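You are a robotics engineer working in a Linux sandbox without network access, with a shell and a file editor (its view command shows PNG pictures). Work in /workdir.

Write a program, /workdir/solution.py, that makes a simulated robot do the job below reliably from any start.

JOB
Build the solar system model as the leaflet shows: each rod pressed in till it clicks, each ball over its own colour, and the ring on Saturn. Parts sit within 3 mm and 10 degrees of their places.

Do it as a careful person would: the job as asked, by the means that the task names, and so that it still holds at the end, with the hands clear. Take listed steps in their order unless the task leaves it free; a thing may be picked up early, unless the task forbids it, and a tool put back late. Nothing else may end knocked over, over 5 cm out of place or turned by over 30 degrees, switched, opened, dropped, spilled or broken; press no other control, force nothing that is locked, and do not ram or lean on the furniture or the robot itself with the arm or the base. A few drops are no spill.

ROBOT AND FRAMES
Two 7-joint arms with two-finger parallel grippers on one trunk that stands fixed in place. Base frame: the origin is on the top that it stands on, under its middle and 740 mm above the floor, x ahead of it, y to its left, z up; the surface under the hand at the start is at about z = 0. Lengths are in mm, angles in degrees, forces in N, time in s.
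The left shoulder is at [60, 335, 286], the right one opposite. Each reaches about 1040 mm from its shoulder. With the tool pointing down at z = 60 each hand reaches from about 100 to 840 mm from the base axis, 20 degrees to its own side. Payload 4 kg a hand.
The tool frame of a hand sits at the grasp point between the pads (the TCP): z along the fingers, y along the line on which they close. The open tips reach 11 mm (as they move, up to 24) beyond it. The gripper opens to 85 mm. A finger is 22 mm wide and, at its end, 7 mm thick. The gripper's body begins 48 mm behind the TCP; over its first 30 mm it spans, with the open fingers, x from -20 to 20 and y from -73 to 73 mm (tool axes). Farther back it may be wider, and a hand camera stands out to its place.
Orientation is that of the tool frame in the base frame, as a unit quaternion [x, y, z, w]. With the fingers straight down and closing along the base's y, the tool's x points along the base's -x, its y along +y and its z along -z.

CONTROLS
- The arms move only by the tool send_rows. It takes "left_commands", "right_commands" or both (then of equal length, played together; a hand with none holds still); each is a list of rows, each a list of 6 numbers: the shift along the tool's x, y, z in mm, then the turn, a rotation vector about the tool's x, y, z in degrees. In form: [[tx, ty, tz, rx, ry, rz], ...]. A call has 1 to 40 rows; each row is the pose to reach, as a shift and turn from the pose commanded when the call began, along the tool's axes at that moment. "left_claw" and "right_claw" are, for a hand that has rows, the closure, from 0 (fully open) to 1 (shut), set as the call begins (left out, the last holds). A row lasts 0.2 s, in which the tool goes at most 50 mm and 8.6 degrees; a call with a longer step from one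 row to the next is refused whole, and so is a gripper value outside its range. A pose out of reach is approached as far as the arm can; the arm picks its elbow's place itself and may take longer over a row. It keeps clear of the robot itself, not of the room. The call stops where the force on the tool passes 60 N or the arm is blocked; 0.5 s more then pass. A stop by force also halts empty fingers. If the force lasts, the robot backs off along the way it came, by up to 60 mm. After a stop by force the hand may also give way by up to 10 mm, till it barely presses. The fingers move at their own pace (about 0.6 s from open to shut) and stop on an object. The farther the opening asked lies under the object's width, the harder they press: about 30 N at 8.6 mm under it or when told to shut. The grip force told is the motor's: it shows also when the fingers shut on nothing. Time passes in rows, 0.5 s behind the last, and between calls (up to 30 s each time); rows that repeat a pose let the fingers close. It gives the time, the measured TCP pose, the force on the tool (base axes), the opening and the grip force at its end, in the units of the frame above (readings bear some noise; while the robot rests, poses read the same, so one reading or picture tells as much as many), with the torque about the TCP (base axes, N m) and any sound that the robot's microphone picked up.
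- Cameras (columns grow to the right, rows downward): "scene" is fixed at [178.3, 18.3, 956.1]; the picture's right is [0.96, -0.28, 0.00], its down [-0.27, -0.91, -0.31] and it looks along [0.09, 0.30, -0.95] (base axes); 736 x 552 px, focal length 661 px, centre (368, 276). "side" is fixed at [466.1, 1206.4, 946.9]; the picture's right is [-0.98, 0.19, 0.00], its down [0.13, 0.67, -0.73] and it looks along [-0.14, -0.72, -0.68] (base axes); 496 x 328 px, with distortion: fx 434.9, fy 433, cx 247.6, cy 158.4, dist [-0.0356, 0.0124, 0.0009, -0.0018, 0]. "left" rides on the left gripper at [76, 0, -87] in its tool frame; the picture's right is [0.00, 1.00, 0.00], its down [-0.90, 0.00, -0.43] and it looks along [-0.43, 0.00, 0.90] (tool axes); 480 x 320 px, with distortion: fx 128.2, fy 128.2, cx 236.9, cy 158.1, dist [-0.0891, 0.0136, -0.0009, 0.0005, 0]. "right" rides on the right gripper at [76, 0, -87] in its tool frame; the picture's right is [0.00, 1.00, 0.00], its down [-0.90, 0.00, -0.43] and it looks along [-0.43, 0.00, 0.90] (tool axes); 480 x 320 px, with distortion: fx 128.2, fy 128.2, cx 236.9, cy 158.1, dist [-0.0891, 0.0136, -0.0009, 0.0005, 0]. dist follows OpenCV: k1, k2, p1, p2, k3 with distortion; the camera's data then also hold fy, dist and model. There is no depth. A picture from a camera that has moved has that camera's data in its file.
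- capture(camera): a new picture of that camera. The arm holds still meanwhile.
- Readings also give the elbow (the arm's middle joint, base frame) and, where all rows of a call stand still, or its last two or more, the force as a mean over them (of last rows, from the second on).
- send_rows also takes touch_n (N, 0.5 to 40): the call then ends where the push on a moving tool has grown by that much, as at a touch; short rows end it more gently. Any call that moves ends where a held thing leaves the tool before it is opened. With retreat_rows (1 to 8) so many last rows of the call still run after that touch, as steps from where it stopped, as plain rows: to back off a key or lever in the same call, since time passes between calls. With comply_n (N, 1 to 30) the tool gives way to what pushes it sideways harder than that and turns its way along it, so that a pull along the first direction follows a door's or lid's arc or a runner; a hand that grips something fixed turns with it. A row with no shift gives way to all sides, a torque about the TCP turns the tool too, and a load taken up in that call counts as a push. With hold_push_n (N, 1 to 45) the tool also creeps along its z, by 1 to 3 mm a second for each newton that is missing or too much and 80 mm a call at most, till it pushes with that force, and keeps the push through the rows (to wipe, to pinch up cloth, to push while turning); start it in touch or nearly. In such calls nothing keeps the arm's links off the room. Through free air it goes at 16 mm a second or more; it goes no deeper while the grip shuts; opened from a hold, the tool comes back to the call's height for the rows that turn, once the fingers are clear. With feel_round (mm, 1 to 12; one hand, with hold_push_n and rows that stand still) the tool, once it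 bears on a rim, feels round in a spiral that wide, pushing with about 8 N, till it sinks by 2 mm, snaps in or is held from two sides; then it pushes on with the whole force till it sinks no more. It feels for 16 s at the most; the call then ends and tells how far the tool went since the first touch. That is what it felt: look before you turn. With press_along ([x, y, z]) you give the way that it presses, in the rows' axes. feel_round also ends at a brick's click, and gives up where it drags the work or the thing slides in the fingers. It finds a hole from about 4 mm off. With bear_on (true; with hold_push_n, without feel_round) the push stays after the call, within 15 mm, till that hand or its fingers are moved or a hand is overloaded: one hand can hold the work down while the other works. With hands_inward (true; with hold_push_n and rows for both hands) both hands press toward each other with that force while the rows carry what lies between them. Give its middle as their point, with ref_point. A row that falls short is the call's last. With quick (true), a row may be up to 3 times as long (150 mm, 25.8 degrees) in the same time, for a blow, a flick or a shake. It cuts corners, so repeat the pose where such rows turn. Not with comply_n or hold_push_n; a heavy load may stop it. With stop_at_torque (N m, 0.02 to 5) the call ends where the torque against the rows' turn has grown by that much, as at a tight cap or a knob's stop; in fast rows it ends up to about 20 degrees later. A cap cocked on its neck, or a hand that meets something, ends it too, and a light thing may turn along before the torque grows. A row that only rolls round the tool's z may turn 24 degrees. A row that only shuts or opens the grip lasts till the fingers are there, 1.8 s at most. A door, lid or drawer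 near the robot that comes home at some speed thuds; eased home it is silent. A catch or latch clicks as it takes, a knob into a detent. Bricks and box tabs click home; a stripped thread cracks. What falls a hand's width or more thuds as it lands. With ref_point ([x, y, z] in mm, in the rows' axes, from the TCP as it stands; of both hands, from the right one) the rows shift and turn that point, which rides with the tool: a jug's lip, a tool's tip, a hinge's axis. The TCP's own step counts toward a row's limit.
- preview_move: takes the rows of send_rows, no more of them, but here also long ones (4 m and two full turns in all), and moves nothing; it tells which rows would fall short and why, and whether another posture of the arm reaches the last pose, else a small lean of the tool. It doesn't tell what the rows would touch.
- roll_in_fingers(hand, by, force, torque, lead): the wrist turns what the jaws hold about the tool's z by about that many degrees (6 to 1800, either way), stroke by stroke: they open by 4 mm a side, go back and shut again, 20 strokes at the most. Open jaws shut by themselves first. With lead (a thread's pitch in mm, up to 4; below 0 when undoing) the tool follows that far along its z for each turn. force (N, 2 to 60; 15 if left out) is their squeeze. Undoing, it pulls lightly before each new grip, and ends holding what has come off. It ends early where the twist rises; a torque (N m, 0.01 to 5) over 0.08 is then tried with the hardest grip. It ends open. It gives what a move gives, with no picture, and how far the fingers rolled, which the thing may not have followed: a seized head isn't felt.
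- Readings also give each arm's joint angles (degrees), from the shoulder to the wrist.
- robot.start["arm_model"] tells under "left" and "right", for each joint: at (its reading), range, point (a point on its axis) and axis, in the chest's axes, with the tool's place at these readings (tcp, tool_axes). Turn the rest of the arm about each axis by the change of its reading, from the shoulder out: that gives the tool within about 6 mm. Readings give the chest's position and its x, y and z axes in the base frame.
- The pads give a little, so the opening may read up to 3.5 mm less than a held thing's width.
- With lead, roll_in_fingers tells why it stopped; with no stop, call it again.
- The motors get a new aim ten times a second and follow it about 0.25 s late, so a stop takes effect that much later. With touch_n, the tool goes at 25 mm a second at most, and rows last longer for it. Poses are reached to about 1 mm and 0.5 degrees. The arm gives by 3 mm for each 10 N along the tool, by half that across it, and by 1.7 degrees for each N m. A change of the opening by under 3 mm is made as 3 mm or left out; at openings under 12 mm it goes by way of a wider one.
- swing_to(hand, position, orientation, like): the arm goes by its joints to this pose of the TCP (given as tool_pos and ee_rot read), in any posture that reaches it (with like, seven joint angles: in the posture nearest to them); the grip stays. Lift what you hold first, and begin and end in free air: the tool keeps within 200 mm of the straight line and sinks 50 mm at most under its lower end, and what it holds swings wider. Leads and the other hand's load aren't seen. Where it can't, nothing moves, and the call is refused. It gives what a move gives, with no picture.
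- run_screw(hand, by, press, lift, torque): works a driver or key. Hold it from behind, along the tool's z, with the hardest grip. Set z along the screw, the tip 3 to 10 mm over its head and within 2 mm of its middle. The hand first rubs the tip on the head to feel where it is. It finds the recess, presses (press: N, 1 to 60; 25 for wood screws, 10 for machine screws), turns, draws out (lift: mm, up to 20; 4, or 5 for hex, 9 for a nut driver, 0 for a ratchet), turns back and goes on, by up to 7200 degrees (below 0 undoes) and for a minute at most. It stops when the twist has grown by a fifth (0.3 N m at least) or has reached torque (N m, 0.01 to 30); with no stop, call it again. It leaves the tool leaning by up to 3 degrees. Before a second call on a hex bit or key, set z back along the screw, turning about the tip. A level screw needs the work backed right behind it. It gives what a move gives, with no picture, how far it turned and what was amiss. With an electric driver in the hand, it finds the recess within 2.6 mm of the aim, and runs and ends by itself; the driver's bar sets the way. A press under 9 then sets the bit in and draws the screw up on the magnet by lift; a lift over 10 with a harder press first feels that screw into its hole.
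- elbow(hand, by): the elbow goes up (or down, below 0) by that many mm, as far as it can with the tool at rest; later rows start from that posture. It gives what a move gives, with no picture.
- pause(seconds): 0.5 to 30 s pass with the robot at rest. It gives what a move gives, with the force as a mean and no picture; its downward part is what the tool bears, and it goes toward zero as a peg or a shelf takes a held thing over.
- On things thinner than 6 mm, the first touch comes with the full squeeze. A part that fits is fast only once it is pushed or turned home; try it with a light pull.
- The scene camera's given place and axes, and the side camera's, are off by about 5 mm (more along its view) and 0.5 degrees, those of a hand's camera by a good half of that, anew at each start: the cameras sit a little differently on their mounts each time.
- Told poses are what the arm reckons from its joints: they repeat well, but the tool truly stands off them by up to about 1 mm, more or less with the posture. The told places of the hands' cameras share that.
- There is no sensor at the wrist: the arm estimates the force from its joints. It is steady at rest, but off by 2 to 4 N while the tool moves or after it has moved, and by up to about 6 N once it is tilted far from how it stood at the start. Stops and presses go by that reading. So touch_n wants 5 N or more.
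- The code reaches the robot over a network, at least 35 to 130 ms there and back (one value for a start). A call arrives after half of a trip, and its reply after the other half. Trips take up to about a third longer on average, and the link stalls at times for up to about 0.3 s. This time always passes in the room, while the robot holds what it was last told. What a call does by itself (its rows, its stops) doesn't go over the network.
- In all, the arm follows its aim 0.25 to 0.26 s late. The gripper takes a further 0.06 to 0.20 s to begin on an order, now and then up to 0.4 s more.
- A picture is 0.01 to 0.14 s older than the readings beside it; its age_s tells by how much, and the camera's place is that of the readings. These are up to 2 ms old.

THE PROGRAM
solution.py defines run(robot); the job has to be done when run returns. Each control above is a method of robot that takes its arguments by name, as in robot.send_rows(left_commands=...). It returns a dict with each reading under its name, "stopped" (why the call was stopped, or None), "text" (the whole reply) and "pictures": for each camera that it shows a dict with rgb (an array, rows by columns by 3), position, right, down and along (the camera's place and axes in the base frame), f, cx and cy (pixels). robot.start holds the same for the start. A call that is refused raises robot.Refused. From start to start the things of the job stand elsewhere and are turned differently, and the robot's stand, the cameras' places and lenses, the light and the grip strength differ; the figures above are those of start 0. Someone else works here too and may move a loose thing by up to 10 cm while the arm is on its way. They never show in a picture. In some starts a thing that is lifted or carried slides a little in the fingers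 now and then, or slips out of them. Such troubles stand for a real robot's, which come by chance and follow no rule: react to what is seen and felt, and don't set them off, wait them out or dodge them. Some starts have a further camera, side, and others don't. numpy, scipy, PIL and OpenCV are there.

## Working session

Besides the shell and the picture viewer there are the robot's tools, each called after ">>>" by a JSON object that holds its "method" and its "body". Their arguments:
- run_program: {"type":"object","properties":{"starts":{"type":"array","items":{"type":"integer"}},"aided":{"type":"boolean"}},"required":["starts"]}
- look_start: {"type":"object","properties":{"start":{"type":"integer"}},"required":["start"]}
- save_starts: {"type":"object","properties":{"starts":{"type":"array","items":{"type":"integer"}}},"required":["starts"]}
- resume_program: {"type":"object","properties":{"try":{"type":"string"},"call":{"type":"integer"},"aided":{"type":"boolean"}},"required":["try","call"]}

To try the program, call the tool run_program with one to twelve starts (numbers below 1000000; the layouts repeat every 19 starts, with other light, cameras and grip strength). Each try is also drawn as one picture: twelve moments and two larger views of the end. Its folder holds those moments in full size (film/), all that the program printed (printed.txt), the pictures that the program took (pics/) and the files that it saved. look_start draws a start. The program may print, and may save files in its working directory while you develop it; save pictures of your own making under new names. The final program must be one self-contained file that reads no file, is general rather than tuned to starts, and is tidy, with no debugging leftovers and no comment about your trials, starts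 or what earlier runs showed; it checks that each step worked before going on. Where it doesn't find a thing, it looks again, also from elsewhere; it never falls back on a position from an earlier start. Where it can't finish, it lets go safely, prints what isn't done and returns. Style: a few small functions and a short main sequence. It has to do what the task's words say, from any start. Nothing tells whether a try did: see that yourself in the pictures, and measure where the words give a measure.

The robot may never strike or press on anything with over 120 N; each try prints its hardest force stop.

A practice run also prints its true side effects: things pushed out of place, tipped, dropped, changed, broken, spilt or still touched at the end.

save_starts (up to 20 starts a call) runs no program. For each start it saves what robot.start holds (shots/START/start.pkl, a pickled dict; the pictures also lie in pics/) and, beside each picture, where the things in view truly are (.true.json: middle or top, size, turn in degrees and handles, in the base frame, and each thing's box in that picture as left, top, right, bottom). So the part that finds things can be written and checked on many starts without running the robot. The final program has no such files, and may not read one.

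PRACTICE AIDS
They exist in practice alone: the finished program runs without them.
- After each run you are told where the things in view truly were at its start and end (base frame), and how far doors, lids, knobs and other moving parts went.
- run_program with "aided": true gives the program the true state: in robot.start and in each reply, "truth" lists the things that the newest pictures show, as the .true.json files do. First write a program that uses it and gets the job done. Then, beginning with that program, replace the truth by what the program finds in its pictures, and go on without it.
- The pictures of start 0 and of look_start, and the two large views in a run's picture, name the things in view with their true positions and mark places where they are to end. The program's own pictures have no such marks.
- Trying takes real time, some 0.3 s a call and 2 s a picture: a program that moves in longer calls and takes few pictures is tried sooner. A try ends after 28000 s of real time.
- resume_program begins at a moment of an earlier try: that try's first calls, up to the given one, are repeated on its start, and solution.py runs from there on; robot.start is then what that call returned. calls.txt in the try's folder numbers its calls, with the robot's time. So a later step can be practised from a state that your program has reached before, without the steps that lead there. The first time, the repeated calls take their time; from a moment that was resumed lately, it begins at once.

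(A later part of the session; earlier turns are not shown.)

>>> {"method": "run_program", "body": {"starts": [205,206,207,208,209,210,211,212,213,214,215,216]}}

```text
start 205: the program ran to its end; ended at 1080 s after 633 calls; force stops 0; side effects: none; picture: runs/032_start205/film.png
truly, at the start (base frame, mm): orbit disc middle [322.0, 282.0, 12.0], turned -136.0 degrees; sun ball middle [217.0, 139.0, 39.0], turned -135.0 degrees; mercury ball middle [125.0, 150.0, 23.0], turned -151.0 degrees; venus ball middle [33.0, 150.0, 25.0], turned -141.0 degrees; earth ball middle [166.0, 88.0, 26.0], turned -135.0 degrees; mars ball middle [98.0, 230.0, 24.0], turned -127.0 degrees; jupiter ball middle [115.0, 37.0, 35.0], turned -135.0 degrees; saturn ball middle [55.0, 98.0, 30.0], turned -135.0 degrees; uranus ball middle [157.0, 199.0, 28.0], turned -135.0 degrees; neptune ball middle [46.0, 209.0, 28.0], turned -135.0 degrees; planet ring middle [562.0, 435.0, 17.0], turned 135.0 degrees; long rod middle [460.0, 467.0, 57.0], turned 135.0 degrees; medium rod middle [417.0, 509.0, 46.0], turned 135.0 degrees; medium rod middle [453.0, 544.0, 46.0], turned 135.0 degrees; medium rod middle [488.0, 580.0, 46.0], turned 135.0 degrees; short rod middle [375.0, 552.0, 35.0], turned 135.0 degrees
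truly, at the end (base frame, mm): orbit disc middle [322.0, 282.0, 12.0], turned -136.0 degrees; sun ball middle [321.0, 282.0, 118.0], turned -76.0 degrees; mercury ball middle [300.0, 336.0, 87.0], turned 112.0 degrees; venus ball middle [298.0, 221.0, 86.0], turned 144.0 degrees; earth ball middle [392.0, 293.0, 86.0], turned 75.0 degrees; mars ball middle [242.0, 274.0, 64.0], turned -142.0 degrees; jupiter ball middle [378.0, 215.0, 114.0], turned 83.0 degrees; saturn ball middle [364.0, 369.0, 108.0], turned 75.0 degrees; uranus ball middle [230.0, 331.0, 64.0], turned -82.0 degrees; neptune ball middle [236.0, 210.0, 64.0], turned 113.0 degrees; planet ring middle [364.0, 368.0, 108.0], turned 135.0 degrees; long rod middle [364.0, 368.0, 60.0], turned 127.0 degrees; medium rod middle [393.0, 293.0, 49.0], turned 127.0 degrees; medium rod middle [299.0, 221.0, 49.0], turned 30.0 degrees; medium rod middle [300.0, 335.0, 49.0], turned 52.0 degrees; short rod middle [236.0, 210.0, 38.0], turned 98.0 degrees
The model is built.

start 206: the program ran to its end; ended at 1016 s after 584 calls; force stops 0; side effects: none; picture: runs/032_start206/film.png
truly, at the start (base frame, mm): orbit disc middle [319.0, 324.0, 12.0], turned -132.0 degrees; sun ball middle [217.0, 139.0, 39.0], turned -135.0 degrees; mercury ball middle [86.0, 178.0, 23.0], turned -145.0 degrees; venus ball middle [-5.0, 158.0, 25.0], turned -148.0 degrees; earth ball middle [166.0, 88.0, 26.0], turned -135.0 degrees; mars ball middle [113.0, 224.0, 24.0], turned -130.0 degrees; jupiter ball middle [115.0, 37.0, 35.0], turned -135.0 degrees; saturn ball middle [55.0, 98.0, 30.0], turned -135.0 degrees; uranus ball middle [157.0, 199.0, 28.0], turned -135.0 degrees; neptune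 ball middle [46.0, 209.0, 28.0], turned -135.0 degrees; planet ring middle [562.0, 433.0, 17.0], turned 134.0 degrees; long rod middle [460.0, 467.0, 57.0], turned 135.0 degrees; medium rod middle [417.0, 509.0, 46.0], turned 135.0 degrees; medium rod middle [453.0, 544.0, 46.0], turned 135.0 degrees; medium rod middle [488.0, 580.0, 46.0], turned 135.0 degrees; short rod middle [375.0, 552.0, 35.0], turned 135.0 degrees
truly, at the end (base frame, mm): orbit disc middle [319.0, 324.0, 12.0], turned -132.0 degrees; sun ball middle [318.0, 324.0, 118.0], turned 150.0 degrees; mercury ball middle [293.0, 376.0, 87.0], turned 163.0 degrees; venus ball middle [300.0, 262.0, 86.0], turned 78.0 degrees; earth ball middle [388.0, 340.0, 86.0], turned 72.0 degrees; mars ball middle [240.0, 310.0, 64.0], turned 178.0 degrees; jupiter ball middle [380.0, 261.0, 114.0], turned 120.0 degrees; saturn ball middle [354.0, 413.0, 108.0], turned 104.0 degrees; uranus ball middle [223.0, 366.0, 64.0], turned -165.0 degrees; neptune ball middle [239.0, 246.0, 64.0], turned -105.0 degrees; planet ring middle [354.0, 413.0, 108.0], turned 149.0 degrees; long rod middle [354.0, 413.0, 60.0], turned 135.0 degrees; medium rod middle [389.0, 340.0, 49.0], turned 135.0 degrees; medium rod middle [300.0, 261.0, 49.0], turned 37.0 degrees; medium rod middle [293.0, 376.0, 49.0], turned 60.0 degrees; short rod middle [239.0, 245.0, 38.0], turned 23.0 degrees
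The model is built.

start 207: the program ran to its end; ended at 1056 s after 606 calls; force stops 0; side effects: none; picture: runs/032_start207/film.png
truly, at the start (base frame, mm): orbit disc middle [346.0, 364.0, 12.0], turned -137.0 degrees; sun ball middle [217.0, 139.0, 39.0], turned -135.0 degrees; mercury ball middle [85.0, 169.0, 23.0], turned -135.0 degrees; venus ball middle [19.0, 164.0, 25.0], turned -132.0 degrees; earth ball middle [166.0, 88.0, 26.0], turned -135.0 degrees; mars ball middle [93.0, 245.0, 24.0], turned -130.0 degrees; jupiter ball middle [115.0, 37.0, 35.0], turned -135.0 degrees; saturn ball middle [55.0, 98.0, 30.0], turned -135.0 degrees; uranus ball middle [157.0, 199.0, 28.0], turned -135.0 degrees; neptune ball middle [46.0, 209.0, 28.0], turned -135.0 degrees; planet ring middle [562.0, 435.0, 17.0], turned 135.0 degrees; long rod middle [460.0, 467.0, 57.0], turned 135.0 degrees; medium rod middle [417.0, 509.0, 46.0], turned 135.0 degrees; medium rod middle [453.0, 544.0, 46.0], turned 135.0 degrees; medium rod middle [488.0, 580.0, 46.0], turned 135.0 degrees; short rod middle [375.0, 552.0, 35.0], turned 135.0 degrees
truly, at the end (base frame, mm): orbit disc middle [346.0, 364.0, 12.0], turned -137.0 degrees; sun ball middle [345.0, 364.0, 118.0], turned 143.0 degrees; mercury ball middle [325.0, 418.0, 87.0], turned 180.0 degrees; venus ball middle [321.0, 304.0, 86.0], turned 123.0 degrees; earth ball middle [417.0, 374.0, 86.0], turned -113.0 degrees; mars ball middle [266.0, 357.0, 64.0], turned -146.0 degrees; jupiter ball middle [401.0, 296.0, 114.0], turned 105.0 degrees; saturn ball middle [389.0, 449.0, 108.0], turned 75.0 degrees; uranus ball middle [255.0, 415.0, 64.0], turned 143.0 degrees; neptune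 ball middle [258.0, 294.0, 64.0], turned 113.0 degrees; planet ring middle [389.0, 450.0, 108.0], turned 150.0 degrees; long rod middle [389.0, 449.0, 60.0], turned 142.0 degrees; medium rod middle [417.0, 374.0, 49.0], turned 142.0 degrees; medium rod middle [321.0, 304.0, 49.0], turned 45.0 degrees; medium rod middle [325.0, 418.0, 49.0], turned 172.0 degrees; short rod middle [258.0, 294.0, 38.0], turned 45.0 degrees
The model is built.

start 208: the program ran to its end; ended at 2464 s after 1369 calls; force stops 1, the hardest at 65 N; side effects: none; picture: runs/032_start208/film.png
truly, at the start (base frame, mm): orbit disc middle [340.0, 334.0, 12.0], turned -121.0 degrees; sun ball middle [217.0, 139.0, 39.0], turned -135.0 degrees; mercury ball middle [119.0, 116.0, 23.0], turned -161.0 degrees; venus ball middle [5.0, 180.0, 25.0], turned -127.0 degrees; earth ball middle [166.0, 88.0, 26.0], turned -135.0 degrees; mars ball middle [96.0, 240.0, 24.0], turned -124.0 degrees; jupiter ball middle [115.0, 37.0, 35.0], turned -135.0 degrees; saturn ball middle [55.0, 98.0, 30.0], turned -135.0 degrees; uranus ball middle [157.0, 199.0, 28.0], turned -135.0 degrees; neptune ball middle [46.0, 209.0, 28.0], turned -135.0 degrees; planet ring middle [560.0, 435.0, 17.0], turned 120.0 degrees; long rod middle [460.0, 467.0, 57.0], turned 135.0 degrees; medium rod middle [417.0, 509.0, 46.0], turned 135.0 degrees; medium rod middle [453.0, 544.0, 46.0], turned 135.0 degrees; medium rod middle [488.0, 580.0, 46.0], turned 135.0 degrees; short rod middle [375.0, 552.0, 35.0], turned 135.0 degrees
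truly, at the end (base frame, mm): orbit disc middle [335.0, 331.0, 12.0], turned -118.0 degrees; sun ball middle [335.0, 331.0, 118.0], turned 107.0 degrees; mercury ball middle [298.0, 376.0, 87.0], turned 171.0 degrees; venus ball middle [5.0, 180.0, 25.0], turned -127.0 degrees; earth ball middle [399.0, 363.0, 86.0], turned -87.0 degrees; mars ball middle [262.0, 299.0, 64.0], turned -129.0 degrees; jupiter ball middle [432.0, -140.0, 23.0], turned -169.0 degrees; saturn ball middle [348.0, 426.0, 109.0], turned 45.0 degrees; uranus ball middle [233.0, 349.0, 64.0], turned 167.0 degrees; neptune ball middle [276.0, 237.0, 64.0], turned -133.0 degrees; planet ring middle [403.0, 461.0, 16.0], turned 141.0 degrees; long rod middle [348.0, 426.0, 60.0], turned 140.0 degrees; medium rod middle [399.0, 364.0, 49.0], turned 145.0 degrees; medium rod middle [431.0, 444.0, 4.0], turned 63.0 degrees; medium rod middle [298.0, 376.0, 49.0], turned 63.0 degrees; short rod middle [275.0, 236.0, 38.0], turned 116.0 degrees
grey rod of venus: it slipped out of the fingers
grey rod of venus: the fingers met something on the way down
grey rod of venus: the fingers met something on the way down
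grey rod of venus: the fingers met something on the way down
grey rod of venus: the fingers met something on the way down
grey rod of venus: the fingers met something on the way down
grey rod of venus: the fingers met something on the way down
grey rod of venus: the fingers met something on the way down
jupiter ball: it slipped out of the fingers
jupiter ball: it is nowhere to be seen
jupiter ball: it is nowhere to be seen
jupiter ball: it is nowhere to be seen
jupiter ball: it is nowhere to be seen
jupiter ball: it is nowhere to be seen
jupiter ball: it is nowhere to be seen
jupiter ball: it is nowhere to be seen
grey rod of venus: the fingers met something on the way down
grey rod of venus: the left hand did not get there (stopped in row 6 (left hand): the force on the tool passed its limit at 65 N (the readings are from after the stop); the commanded pose is now the measured one)
grey rod of venus: the left hand did not get there (out of reach)
grey rod of venus: the fingers met something on the way down
grey rod of venus: the fingers met something on the way down
grey rod of venus: it is not where it was thought to be
grey rod of venus: the fingers met something on the way down
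grey rod of venus: the fingers met something on the way down
jupiter ball: it is not where it was thought to be
jupiter ball: it is not where it was thought to be
jupiter ball: it is not where it was thought to be
jupiter ball: it is not where it was thought to be
jupiter ball: it is nowhere to be seen
jupiter ball: it is not where it was thought to be
jupiter ball: it is not where it was thought to be
jupiter ball: it is not where it was thought to be
Not done: grey rod of venus, venus ball, jupiter ball

start 209: the program ran to its end; ended at 1054 s after 600 calls; force stops 0; side effects: none; picture: runs/032_start209/film.png
truly, at the start (base frame, mm): orbit disc middle [341.0, 312.0, 12.0], turned -143.0 degrees; sun ball middle [217.0, 139.0, 39.0], turned -135.0 degrees; mercury ball middle [109.0, 181.0, 23.0], turned -119.0 degrees; venus ball middle [19.0, 153.0, 25.0], turned -133.0 degrees; earth ball middle [166.0, 88.0, 26.0], turned -135.0 degrees; mars ball middle [97.0, 259.0, 24.0], turned -144.0 degrees; jupiter ball middle [115.0, 37.0, 35.0], turned -135.0 degrees; saturn ball middle [55.0, 98.0, 30.0], turned -135.0 degrees; uranus ball middle [157.0, 199.0, 28.0], turned -135.0 degrees; neptune ball middle [46.0, 209.0, 28.0], turned -135.0 degrees; planet ring middle [562.0, 435.0, 17.0], turned 135.0 degrees; long rod middle [460.0, 467.0, 57.0], turned 135.0 degrees; medium rod middle [417.0, 509.0, 46.0], turned 135.0 degrees; medium rod middle [453.0, 544.0, 46.0], turned 135.0 degrees; medium rod middle [488.0, 580.0, 46.0], turned 135.0 degrees; short rod middle [375.0, 552.0, 35.0], turned 135.0 degrees
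truly, at the end (base frame, mm): orbit disc middle [341.0, 312.0, 12.0], turned -143.0 degrees; sun ball middle [341.0, 312.0, 118.0], turned 150.0 degrees; mercury ball middle [326.0, 368.0, 87.0], turned -157.0 degrees; venus ball middle [310.0, 254.0, 86.0], turned 166.0 degrees; earth ball middle [413.0, 315.0, 86.0], turned 68.0 degrees; mars ball middle [261.0, 314.0, 64.0], turned -174.0 degrees; jupiter ball middle [389.0, 238.0, 114.0], turned 128.0 degrees; saturn ball middle [394.0, 392.0, 108.0], turned 75.0 degrees; uranus ball middle [256.0, 372.0, 64.0], turned -97.0 degrees; neptune ball middle [246.0, 252.0, 64.0], turned -120.0 degrees; planet ring middle [394.0, 392.0, 108.0], turned 127.0 degrees; long rod middle [394.0, 392.0, 60.0], turned 127.0 degrees; medium rod middle [413.0, 314.0, 49.0], turned 135.0 degrees; medium rod middle [310.0, 255.0, 49.0], turned -60.0 degrees; medium rod middle [326.0, 368.0, 49.0], turned 60.0 degrees; short rod middle [247.0, 251.0, 38.0], turned -37.0 degrees
The model is built.

start 210: the program ran to its end; ended at 981 s after 588 calls; force stops 0; side effects: none; picture: runs/032_start210/film.png
truly, at the start (base frame, mm): orbit disc middle [338.0, 302.0, 12.0], turned -123.0 degrees; sun ball middle [217.0, 139.0, 39.0], turned -135.0 degrees; mercury ball middle [103.0, 181.0, 23.0], turned -145.0 degrees; venus ball middle [10.0, 162.0, 25.0], turned -127.0 degrees; earth ball middle [166.0, 88.0, 26.0], turned -135.0 degrees; mars ball middle [110.0, 241.0, 24.0], turned -126.0 degrees; jupiter ball middle [115.0, 37.0, 35.0], turned -135.0 degrees; saturn ball middle [55.0, 98.0, 30.0], turned -135.0 degrees; uranus ball middle [157.0, 199.0, 28.0], turned -135.0 degrees;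 neptune ball middle [46.0, 209.0, 28.0], turned -135.0 degrees; planet ring middle [560.0, 434.0, 17.0], turned 132.0 degrees; long rod middle [460.0, 467.0, 57.0], turned 135.0 degrees; medium rod middle [417.0, 509.0, 46.0], turned 135.0 degrees; medium rod middle [453.0, 544.0, 46.0], turned 135.0 degrees; medium rod middle [488.0, 580.0, 46.0], turned 135.0 degrees; short rod middle [375.0, 552.0, 35.0], turned 135.0 degrees
truly, at the end (base frame, mm): orbit disc middle [338.0, 302.0, 12.0], turned -123.0 degrees; sun ball middle [337.0, 302.0, 118.0], turned -75.0 degrees; mercury ball middle [305.0, 349.0, 87.0], turned -175.0 degrees; venus ball middle [329.0, 238.0, 86.0], turned 158.0 degrees; earth ball middle [404.0, 329.0, 86.0], turned 82.0 degrees; mars ball middle [262.0, 276.0, 64.0], turned -133.0 degrees; jupiter ball middle [408.0, 249.0, 114.0], turned 90.0 degrees; saturn ball middle [359.0, 396.0, 108.0], turned 75.0 degrees; uranus ball middle [238.0, 328.0, 64.0], turned 165.0 degrees; neptune ball middle [270.0, 212.0, 64.0], turned 90.0 degrees; planet ring middle [359.0, 396.0, 108.0], turned 146.0 degrees; long rod middle [359.0, 395.0, 60.0], turned 133.0 degrees; medium rod middle [404.0, 329.0, 49.0], turned 135.0 degrees; medium rod middle [329.0, 237.0, 49.0], turned 106.0 degrees; medium rod middle [304.0, 349.0, 49.0], turned 52.0 degrees; short rod middle [271.0, 212.0, 38.0], turned 105.0 degrees
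The model is built.

start 211: the program ran to its end; ended at 2856 s after 1433 calls; force stops 2, the hardest at 64 N; side effects: ss rod uranus on the floor; picture: runs/032_start211/film.png
truly, at the start (base frame, mm): orbit disc middle [318.0, 328.0, 12.0], turned -131.0 degrees; sun ball middle [217.0, 139.0, 39.0], turned -135.0 degrees; mercury ball middle [125.0, 133.0, 23.0], turned -133.0 degrees; venus ball middle [25.0, 159.0, 25.0], turned -135.0 degrees; earth ball middle [166.0, 88.0, 26.0], turned -135.0 degrees; mars ball middle [106.0, 233.0, 24.0], turned -146.0 degrees; jupiter ball middle [115.0, 37.0, 35.0], turned -135.0 degrees; saturn ball middle [55.0, 98.0, 30.0], turned -135.0 degrees; uranus ball middle [157.0, 199.0, 28.0], turned -135.0 degrees; neptune ball middle [46.0, 209.0, 28.0], turned -135.0 degrees; planet ring middle [562.0, 435.0, 17.0], turned 135.0 degrees; long rod middle [460.0, 467.0, 57.0], turned 135.0 degrees; medium rod middle [417.0, 509.0, 46.0], turned 135.0 degrees; medium rod middle [453.0, 544.0, 46.0], turned 135.0 degrees; medium rod middle [488.0, 580.0, 46.0], turned 135.0 degrees; short rod middle [375.0, 552.0, 35.0], turned 135.0 degrees
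truly, at the end (base frame, mm): orbit disc middle [381.0, 340.0, 12.0], turned -65.0 degrees; sun ball middle [381.0, 341.0, 118.0], turned 104.0 degrees; mercury ball middle [323.0, 338.0, 87.0], turned 139.0 degrees; venus ball middle [25.0, 159.0, 25.0], turned -135.0 degrees; earth ball middle [394.0, 412.0, 86.0], turned 97.0 degrees; mars ball middle [361.0, 267.0, 36.0], turned -156.0 degrees; jupiter ball middle [463.0, 372.0, 114.0], turned 105.0 degrees; saturn ball middle [314.0, 409.0, 108.0], turned 75.0 degrees; uranus ball middle [157.0, 199.0, 28.0], turned -135.0 degrees; neptune ball middle [421.0, 236.0, 64.0], turned 36.0 degrees; planet ring middle [314.0, 409.0, 108.0], turned 120.0 degrees; long rod middle [314.0, 409.0, 60.0], turned 135.0 degrees; medium rod middle [394.0, 411.0, 49.0], turned 152.0 degrees; medium rod middle [459.0, 524.0, 64.0], turned 127.0 degrees; medium rod middle [323.0, 338.0, 49.0], turned 53.0 degrees; short rod middle [421.0, 236.0, 38.0], turned 92.0 degrees
white rod of uranus: the fingers did not close on it
white rod of uranus: the fingers did not close on it
white rod of uranus: the fingers did not close on it
white rod of uranus: the fingers did not close on it
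white rod of uranus: it slipped out of the fingers
white rod of uranus: the fingers did not close on it
white rod of uranus: the fingers did not close on it
grey rod of venus: it slipped out of the fingers
grey rod of venus: the fingers did not close on it
grey rod of venus: the fingers did not close on it
grey rod of venus: the fingers did not close on it
grey rod of venus: the fingers did not close on it
grey rod of venus: the fingers did not close on it
grey rod of venus: there is no room to set it down
grey rod of venus: there is no room to set it down
grey rod of venus: there is no room to set it down
grey rod of venus: there is no room to set it down
grey rod of venus: there is no room to set it down
grey rod of venus: there is no room to set it down
grey rod of venus: there is no room to set it down
grey rod of venus: there is no room to set it down
grey rod of venus: there is no room to set it down
grey rod of venus: there is no room to set it down
white rod of uranus: the fingers did not close on it
white rod of uranus: the fingers did not close on it
white rod of uranus: it is not where it was thought to be
white rod of uranus: the fingers did not close on it
white rod of uranus: the fingers did not close on it
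white rod of uranus: the fingers did not close on it
white rod of uranus: the left hand did not get there (out of reach)
white rod of uranus: the fingers met something on the way down
grey rod of venus: the left hand did not get there (out of reach)
grey rod of venus: the fingers met something on the way down
grey rod of venus: the right hand did not get there (out of reach)
grey rod of venus: the right hand did not get there (out of reach)
grey rod of venus: the fingers did not close on it
grey rod of venus: the left hand did not get there (stopped in row 4 (left hand): the force on the tool passed its limit at 64 N (the readings are from after the stop); the commanded pose is now the measured one)
grey rod of venus: the left hand did not get there (stopped in row 4 (left hand): the force on the tool passed its limit at 63 N (the readings are from after the stop); the commanded pose is now the measured one)
grey rod of venus: the fingers did not close on it
Not done: white rod of uranus, grey rod of venus, uranus ball, venus ball

start 212: the program ran to its end; ended at 998 s after 586 calls; force stops 0; side effects: none; picture: runs/032_start212/film.png
truly, at the start (base frame, mm): orbit disc middle [346.0, 306.0, 12.0], turned -122.0 degrees; sun ball middle [217.0, 139.0, 39.0], turned -135.0 degrees; mercury ball middle [84.0, 158.0, 23.0], turned -114.0 degrees; venus ball middle [25.0, 164.0, 25.0], turned -135.0 degrees; earth ball middle [166.0, 88.0, 26.0], turned -135.0 degrees; mars ball middle [103.0, 233.0, 24.0], turned -127.0 degrees; jupiter ball middle [115.0, 37.0, 35.0], turned -135.0 degrees; saturn ball middle [55.0, 98.0, 30.0], turned -135.0 degrees; uranus ball middle [157.0, 199.0, 28.0], turned -135.0 degrees; neptune ball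 middle [46.0, 209.0, 28.0], turned -135.0 degrees; planet ring middle [565.0, 433.0, 17.0], turned 141.0 degrees; long rod middle [460.0, 467.0, 57.0], turned 135.0 degrees; medium rod middle [417.0, 509.0, 46.0], turned 135.0 degrees; medium rod middle [453.0, 544.0, 46.0], turned 135.0 degrees; medium rod middle [488.0, 580.0, 46.0], turned 135.0 degrees; short rod middle [375.0, 552.0, 35.0], turned 135.0 degrees
truly, at the end (base frame, mm): orbit disc middle [346.0, 306.0, 12.0], turned -122.0 degrees; sun ball middle [346.0, 306.0, 118.0], turned 120.0 degrees; mercury ball middle [312.0, 353.0, 87.0], turned -159.0 degrees; venus ball middle [338.0, 242.0, 86.0], turned 127.0 degrees; earth ball middle [412.0, 335.0, 86.0], turned -97.0 degrees; mars ball middle [271.0, 279.0, 64.0], turned -142.0 degrees; jupiter ball middle [417.0, 255.0, 114.0], turned 90.0 degrees; saturn ball middle [365.0, 400.0, 108.0], turned 75.0 degrees; uranus ball middle [245.0, 331.0, 64.0], turned 165.0 degrees; neptune ball middle [281.0, 215.0, 64.0], turned 82.0 degrees; planet ring middle [365.0, 400.0, 108.0], turned 164.0 degrees; long rod middle [365.0, 400.0, 60.0], turned 135.0 degrees; medium rod middle [412.0, 335.0, 49.0], turned 128.0 degrees; medium rod middle [338.0, 241.0, 49.0], turned 30.0 degrees; medium rod middle [311.0, 353.0, 49.0], turned 173.0 degrees; short rod middle [280.0, 215.0, 38.0], turned 105.0 degrees
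The model is built.

start 213: the program ran to its end; ended at 995 s after 594 calls; force stops 0; side effects: none; picture: runs/032_start213/film.png
truly, at the start (base frame, mm): orbit disc middle [342.0, 324.0, 12.0], turned -130.0 degrees; sun ball middle [217.0, 139.0, 39.0], turned -135.0 degrees; mercury ball middle [132.0, 124.0, 23.0], turned -135.0 degrees; venus ball middle [8.0, 167.0, 25.0], turned -111.0 degrees; earth ball middle [166.0, 88.0, 26.0], turned -135.0 degrees; mars ball middle [115.0, 236.0, 24.0], turned -144.0 degrees; jupiter ball middle [115.0, 37.0, 35.0], turned -135.0 degrees; saturn ball middle [55.0, 98.0, 30.0], turned -135.0 degrees; uranus ball middle [157.0, 199.0, 28.0], turned -135.0 degrees; neptune ball middle [46.0, 209.0, 28.0], turned -135.0 degrees; planet ring middle [562.0, 435.0, 17.0], turned 135.0 degrees; long rod middle [460.0, 467.0, 57.0], turned 135.0 degrees; medium rod middle [417.0, 509.0, 46.0], turned 135.0 degrees; medium rod middle [453.0, 544.0, 46.0], turned 135.0 degrees; medium rod middle [488.0, 580.0, 46.0], turned 135.0 degrees; short rod middle [375.0, 552.0, 35.0], turned 135.0 degrees
truly, at the end (base frame, mm): orbit disc middle [342.0, 324.0, 12.0], turned -129.0 degrees; sun ball middle [342.0, 324.0, 118.0], turned 105.0 degrees; mercury ball middle [314.0, 375.0, 87.0], turned 157.0 degrees; venus ball middle [326.0, 261.0, 86.0], turned 137.0 degrees; earth ball middle [411.0, 343.0, 86.0], turned -83.0 degrees; mars ball middle [263.0, 307.0, 64.0], turned -175.0 degrees; jupiter ball middle [405.0, 264.0, 114.0], turned 113.0 degrees; saturn ball middle [374.0, 414.0, 108.0], turned 83.0 degrees; uranus ball middle [245.0, 362.0, 64.0], turned 165.0 degrees; neptune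 ball middle [264.0, 243.0, 64.0], turned 98.0 degrees; planet ring middle [374.0, 414.0, 108.0], turned 143.0 degrees; long rod middle [374.0, 414.0, 60.0], turned 135.0 degrees; medium rod middle [411.0, 343.0, 49.0], turned 135.0 degrees; medium rod middle [325.0, 261.0, 49.0], turned 120.0 degrees; medium rod middle [314.0, 375.0, 49.0], turned 60.0 degrees; short rod middle [265.0, 242.0, 38.0], turned 112.0 degrees
The model is built.

start 214: the program ran to its end; ended at 1098 s after 616 calls; force stops 0; side effects: none; picture: runs/032_start214/film.png
truly, at the start (base frame, mm): orbit disc middle [326.0, 361.0, 12.0], turned -127.0 degrees; sun ball middle [217.0, 139.0, 39.0], turned -135.0 degrees; mercury ball middle [73.0, 158.0, 23.0], turned -148.0 degrees; venus ball middle [16.0, 136.0, 25.0], turned -137.0 degrees; earth ball middle [166.0, 88.0, 26.0], turned -135.0 degrees; mars ball middle [98.0, 235.0, 24.0], turned -137.0 degrees; jupiter ball middle [115.0, 37.0, 35.0], turned -135.0 degrees; saturn ball middle [55.0, 98.0, 30.0], turned -135.0 degrees; uranus ball middle [157.0, 199.0, 28.0], turned -135.0 degrees; neptune ball middle [46.0, 209.0, 28.0], turned -135.0 degrees; planet ring middle [562.0, 435.0, 17.0], turned 135.0 degrees; long rod middle [460.0, 467.0, 57.0], turned 135.0 degrees; medium rod middle [417.0, 509.0, 46.0], turned 135.0 degrees; medium rod middle [453.0, 544.0, 46.0], turned 135.0 degrees; medium rod middle [488.0, 580.0, 46.0], turned 135.0 degrees; short rod middle [375.0, 552.0, 35.0], turned 135.0 degrees
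truly, at the end (base frame, mm): orbit disc middle [326.0, 361.0, 12.0], turned -127.0 degrees; sun ball middle [326.0, 361.0, 118.0], turned 113.0 degrees; mercury ball middle [296.0, 411.0, 87.0], turned 122.0 degrees; venus ball middle [313.0, 298.0, 86.0], turned 141.0 degrees; earth ball middle [395.0, 383.0, 86.0], turned 82.0 degrees; mars ball middle [249.0, 340.0, 64.0], turned -152.0 degrees; jupiter ball middle [393.0, 304.0, 114.0], turned 105.0 degrees; saturn ball middle [354.0, 453.0, 108.0], turned 75.0 degrees; uranus ball middle [228.0, 395.0, 64.0], turned 150.0 degrees; neptune ball middle [252.0, 277.0, 64.0], turned 135.0 degrees; planet ring middle [355.0, 452.0, 108.0], turned 180.0 degrees; long rod middle [354.0, 453.0, 60.0], turned 142.0 degrees; medium rod middle [394.0, 383.0, 49.0], turned 143.0 degrees; medium rod middle [313.0, 297.0, 49.0], turned 45.0 degrees; medium rod middle [296.0, 411.0, 49.0], turned 67.0 degrees; short rod middle [253.0, 276.0, 38.0], turned 37.0 degrees
The model is built.

start 215: the program ran to its end; ended at 1027 s after 584 calls; force stops 0; side effects: none; picture: runs/032_start215/film.png
truly, at the start (base frame, mm): orbit disc middle [313.0, 364.0, 12.0], turned -140.0 degrees; sun ball middle [217.0, 139.0, 39.0], turned -135.0 degrees; mercury ball middle [116.0, 170.0, 23.0], turned -120.0 degrees; venus ball middle [11.0, 175.0, 25.0], turned -135.0 degrees; earth ball middle [166.0, 88.0, 26.0], turned -135.0 degrees; mars ball middle [89.0, 233.0, 24.0], turned -120.0 degrees; jupiter ball middle [115.0, 37.0, 35.0], turned -135.0 degrees; saturn ball middle [55.0, 98.0, 30.0], turned -135.0 degrees; uranus ball middle [157.0, 199.0, 28.0], turned -135.0 degrees; neptune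 ball middle [46.0, 209.0, 28.0], turned -135.0 degrees; planet ring middle [560.0, 439.0, 17.0], turned 135.0 degrees; long rod middle [460.0, 467.0, 57.0], turned 135.0 degrees; medium rod middle [417.0, 509.0, 46.0], turned 135.0 degrees; medium rod middle [453.0, 544.0, 46.0], turned 135.0 degrees; medium rod middle [488.0, 580.0, 46.0], turned 135.0 degrees; short rod middle [375.0, 552.0, 35.0], turned 135.0 degrees
truly, at the end (base frame, mm): orbit disc middle [313.0, 364.0, 12.0], turned -140.0 degrees; sun ball middle [313.0, 365.0, 118.0], turned 143.0 degrees; mercury ball middle [295.0, 419.0, 87.0], turned 109.0 degrees; venus ball middle [286.0, 306.0, 86.0], turned 83.0 degrees; earth ball middle [385.0, 372.0, 86.0], turned -105.0 degrees; mars ball middle [233.0, 361.0, 64.0], turned -142.0 degrees; jupiter ball middle [365.0, 294.0, 114.0], turned 112.0 degrees; saturn ball middle [360.0, 448.0, 108.0], turned 76.0 degrees; uranus ball middle [224.0, 419.0, 64.0], turned -82.0 degrees; neptune ball middle [223.0, 298.0, 64.0], turned -128.0 degrees; planet ring middle [360.0, 448.0, 108.0], turned 143.0 degrees; long rod middle [360.0, 448.0, 60.0], turned 142.0 degrees; medium rod middle [385.0, 371.0, 49.0], turned 136.0 degrees; medium rod middle [286.0, 305.0, 49.0], turned 45.0 degrees; medium rod middle [295.0, 419.0, 49.0], turned 75.0 degrees; short rod middle [223.0, 298.0, 38.0], turned 44.0 degrees
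The model is built.

start 216: the program did not end by itself; ended at 108 s after 28 calls; force stops 0; side effects: none; picture: runs/032_start216/film.png
truly, at the start (base frame, mm): orbit disc middle [332.0, 364.0, 12.0], turned -129.0 degrees; sun ball middle [217.0, 139.0, 39.0], turned -135.0 degrees; mercury ball middle [112.0, 125.0, 23.0], turned -108.0 degrees; venus ball middle [4.0, 182.0, 25.0], turned -141.0 degrees; earth ball middle [166.0, 88.0, 26.0], turned -135.0 degrees; mars ball middle [116.0, 226.0, 24.0], turned -138.0 degrees; jupiter ball middle [115.0, 37.0, 35.0], turned -135.0 degrees; saturn ball middle [55.0, 98.0, 30.0], turned -135.0 degrees; uranus ball middle [157.0, 199.0, 28.0], turned -135.0 degrees; neptune ball middle [46.0, 209.0, 28.0], turned -135.0 degrees; planet ring middle [562.0, 435.0, 17.0], turned 135.0 degrees; long rod middle [460.0, 467.0, 57.0], turned 135.0 degrees; medium rod middle [417.0, 509.0, 46.0], turned 135.0 degrees; medium rod middle [453.0, 544.0, 46.0], turned 135.0 degrees; medium rod middle [488.0, 580.0, 46.0], turned 135.0 degrees; short rod middle [375.0, 552.0, 35.0], turned 135.0 degrees
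truly, at the end (base frame, mm): orbit disc middle [332.0, 364.0, 12.0], turned -129.0 degrees; sun ball middle [217.0, 139.0, 39.0], turned -135.0 degrees; mercury ball middle [112.0, 125.0, 23.0], turned -108.0 degrees; venus ball middle [4.0, 182.0, 25.0], turned -141.0 degrees; earth ball middle [166.0, 88.0, 26.0], turned -135.0 degrees; mars ball middle [116.0, 226.0, 24.0], turned -138.0 degrees; jupiter ball middle [115.0, 37.0, 35.0], turned -135.0 degrees; saturn ball middle [55.0, 98.0, 30.0], turned -135.0 degrees; uranus ball middle [157.0, 199.0, 28.0], turned -135.0 degrees; neptune ball middle [46.0, 209.0, 28.0], turned -135.0 degrees; planet ring middle [562.0, 435.0, 17.0], turned 135.0 degrees; long rod middle [460.0, 467.0, 57.0], turned 135.0 degrees; medium rod middle [417.0, 509.0, 46.0], turned 135.0 degrees; medium rod middle [453.0, 544.0, 46.0], turned 135.0 degrees; medium rod middle [488.0, 580.0, 46.0], turned 135.0 degrees; short rod middle [375.0, 552.0, 35.0], turned 135.0 degrees
```

```bash
cd /workdir && for s in 208 211 216; do echo "== $s"; ls runs/032_start$s | head; ls runs/032_start$s/pics | wc -l; done; cat runs/032_start216/printed.txt; cat runs/032_start216/calls.txt | cut -c1-200
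```

```text
== 208
calls.txt
film
film.png
pics
printed.txt
solution.py
646
== 211
calls.txt
film
film.png
pics
printed.txt
solution.py
622
== 216
calls.txt
film
film.png
pics
printed.txt
solution.py
36
1 8.6 s swing_to
2 16.1 s swing_to
3 16.2 s capture
4 18.3 s capture
5 41.5 s swing_to
6 41.6 s capture
7 44.9 s swing_to
8 45.0 s capture
9 53.3 s swing_to
10 53.5 s capture
11 55.9 s swing_to
12 56.0 s capture
13 63.0 s swing_to
14 63.1 s capture
15 72.6 s swing_to
16 80.7 s swing_to
17 80.8 s capture
18 84.5 s swing_to
19 84.6 s capture
20 89.0 s swing_to
21 89.1 s capture
22 93.1 s swing_to
23 93.3 s capture
24 98.2 s swing_to
25 98.3 s capture
26 105.8 s swing_to
27 105.9 s capture
28 108.0 s capture
```

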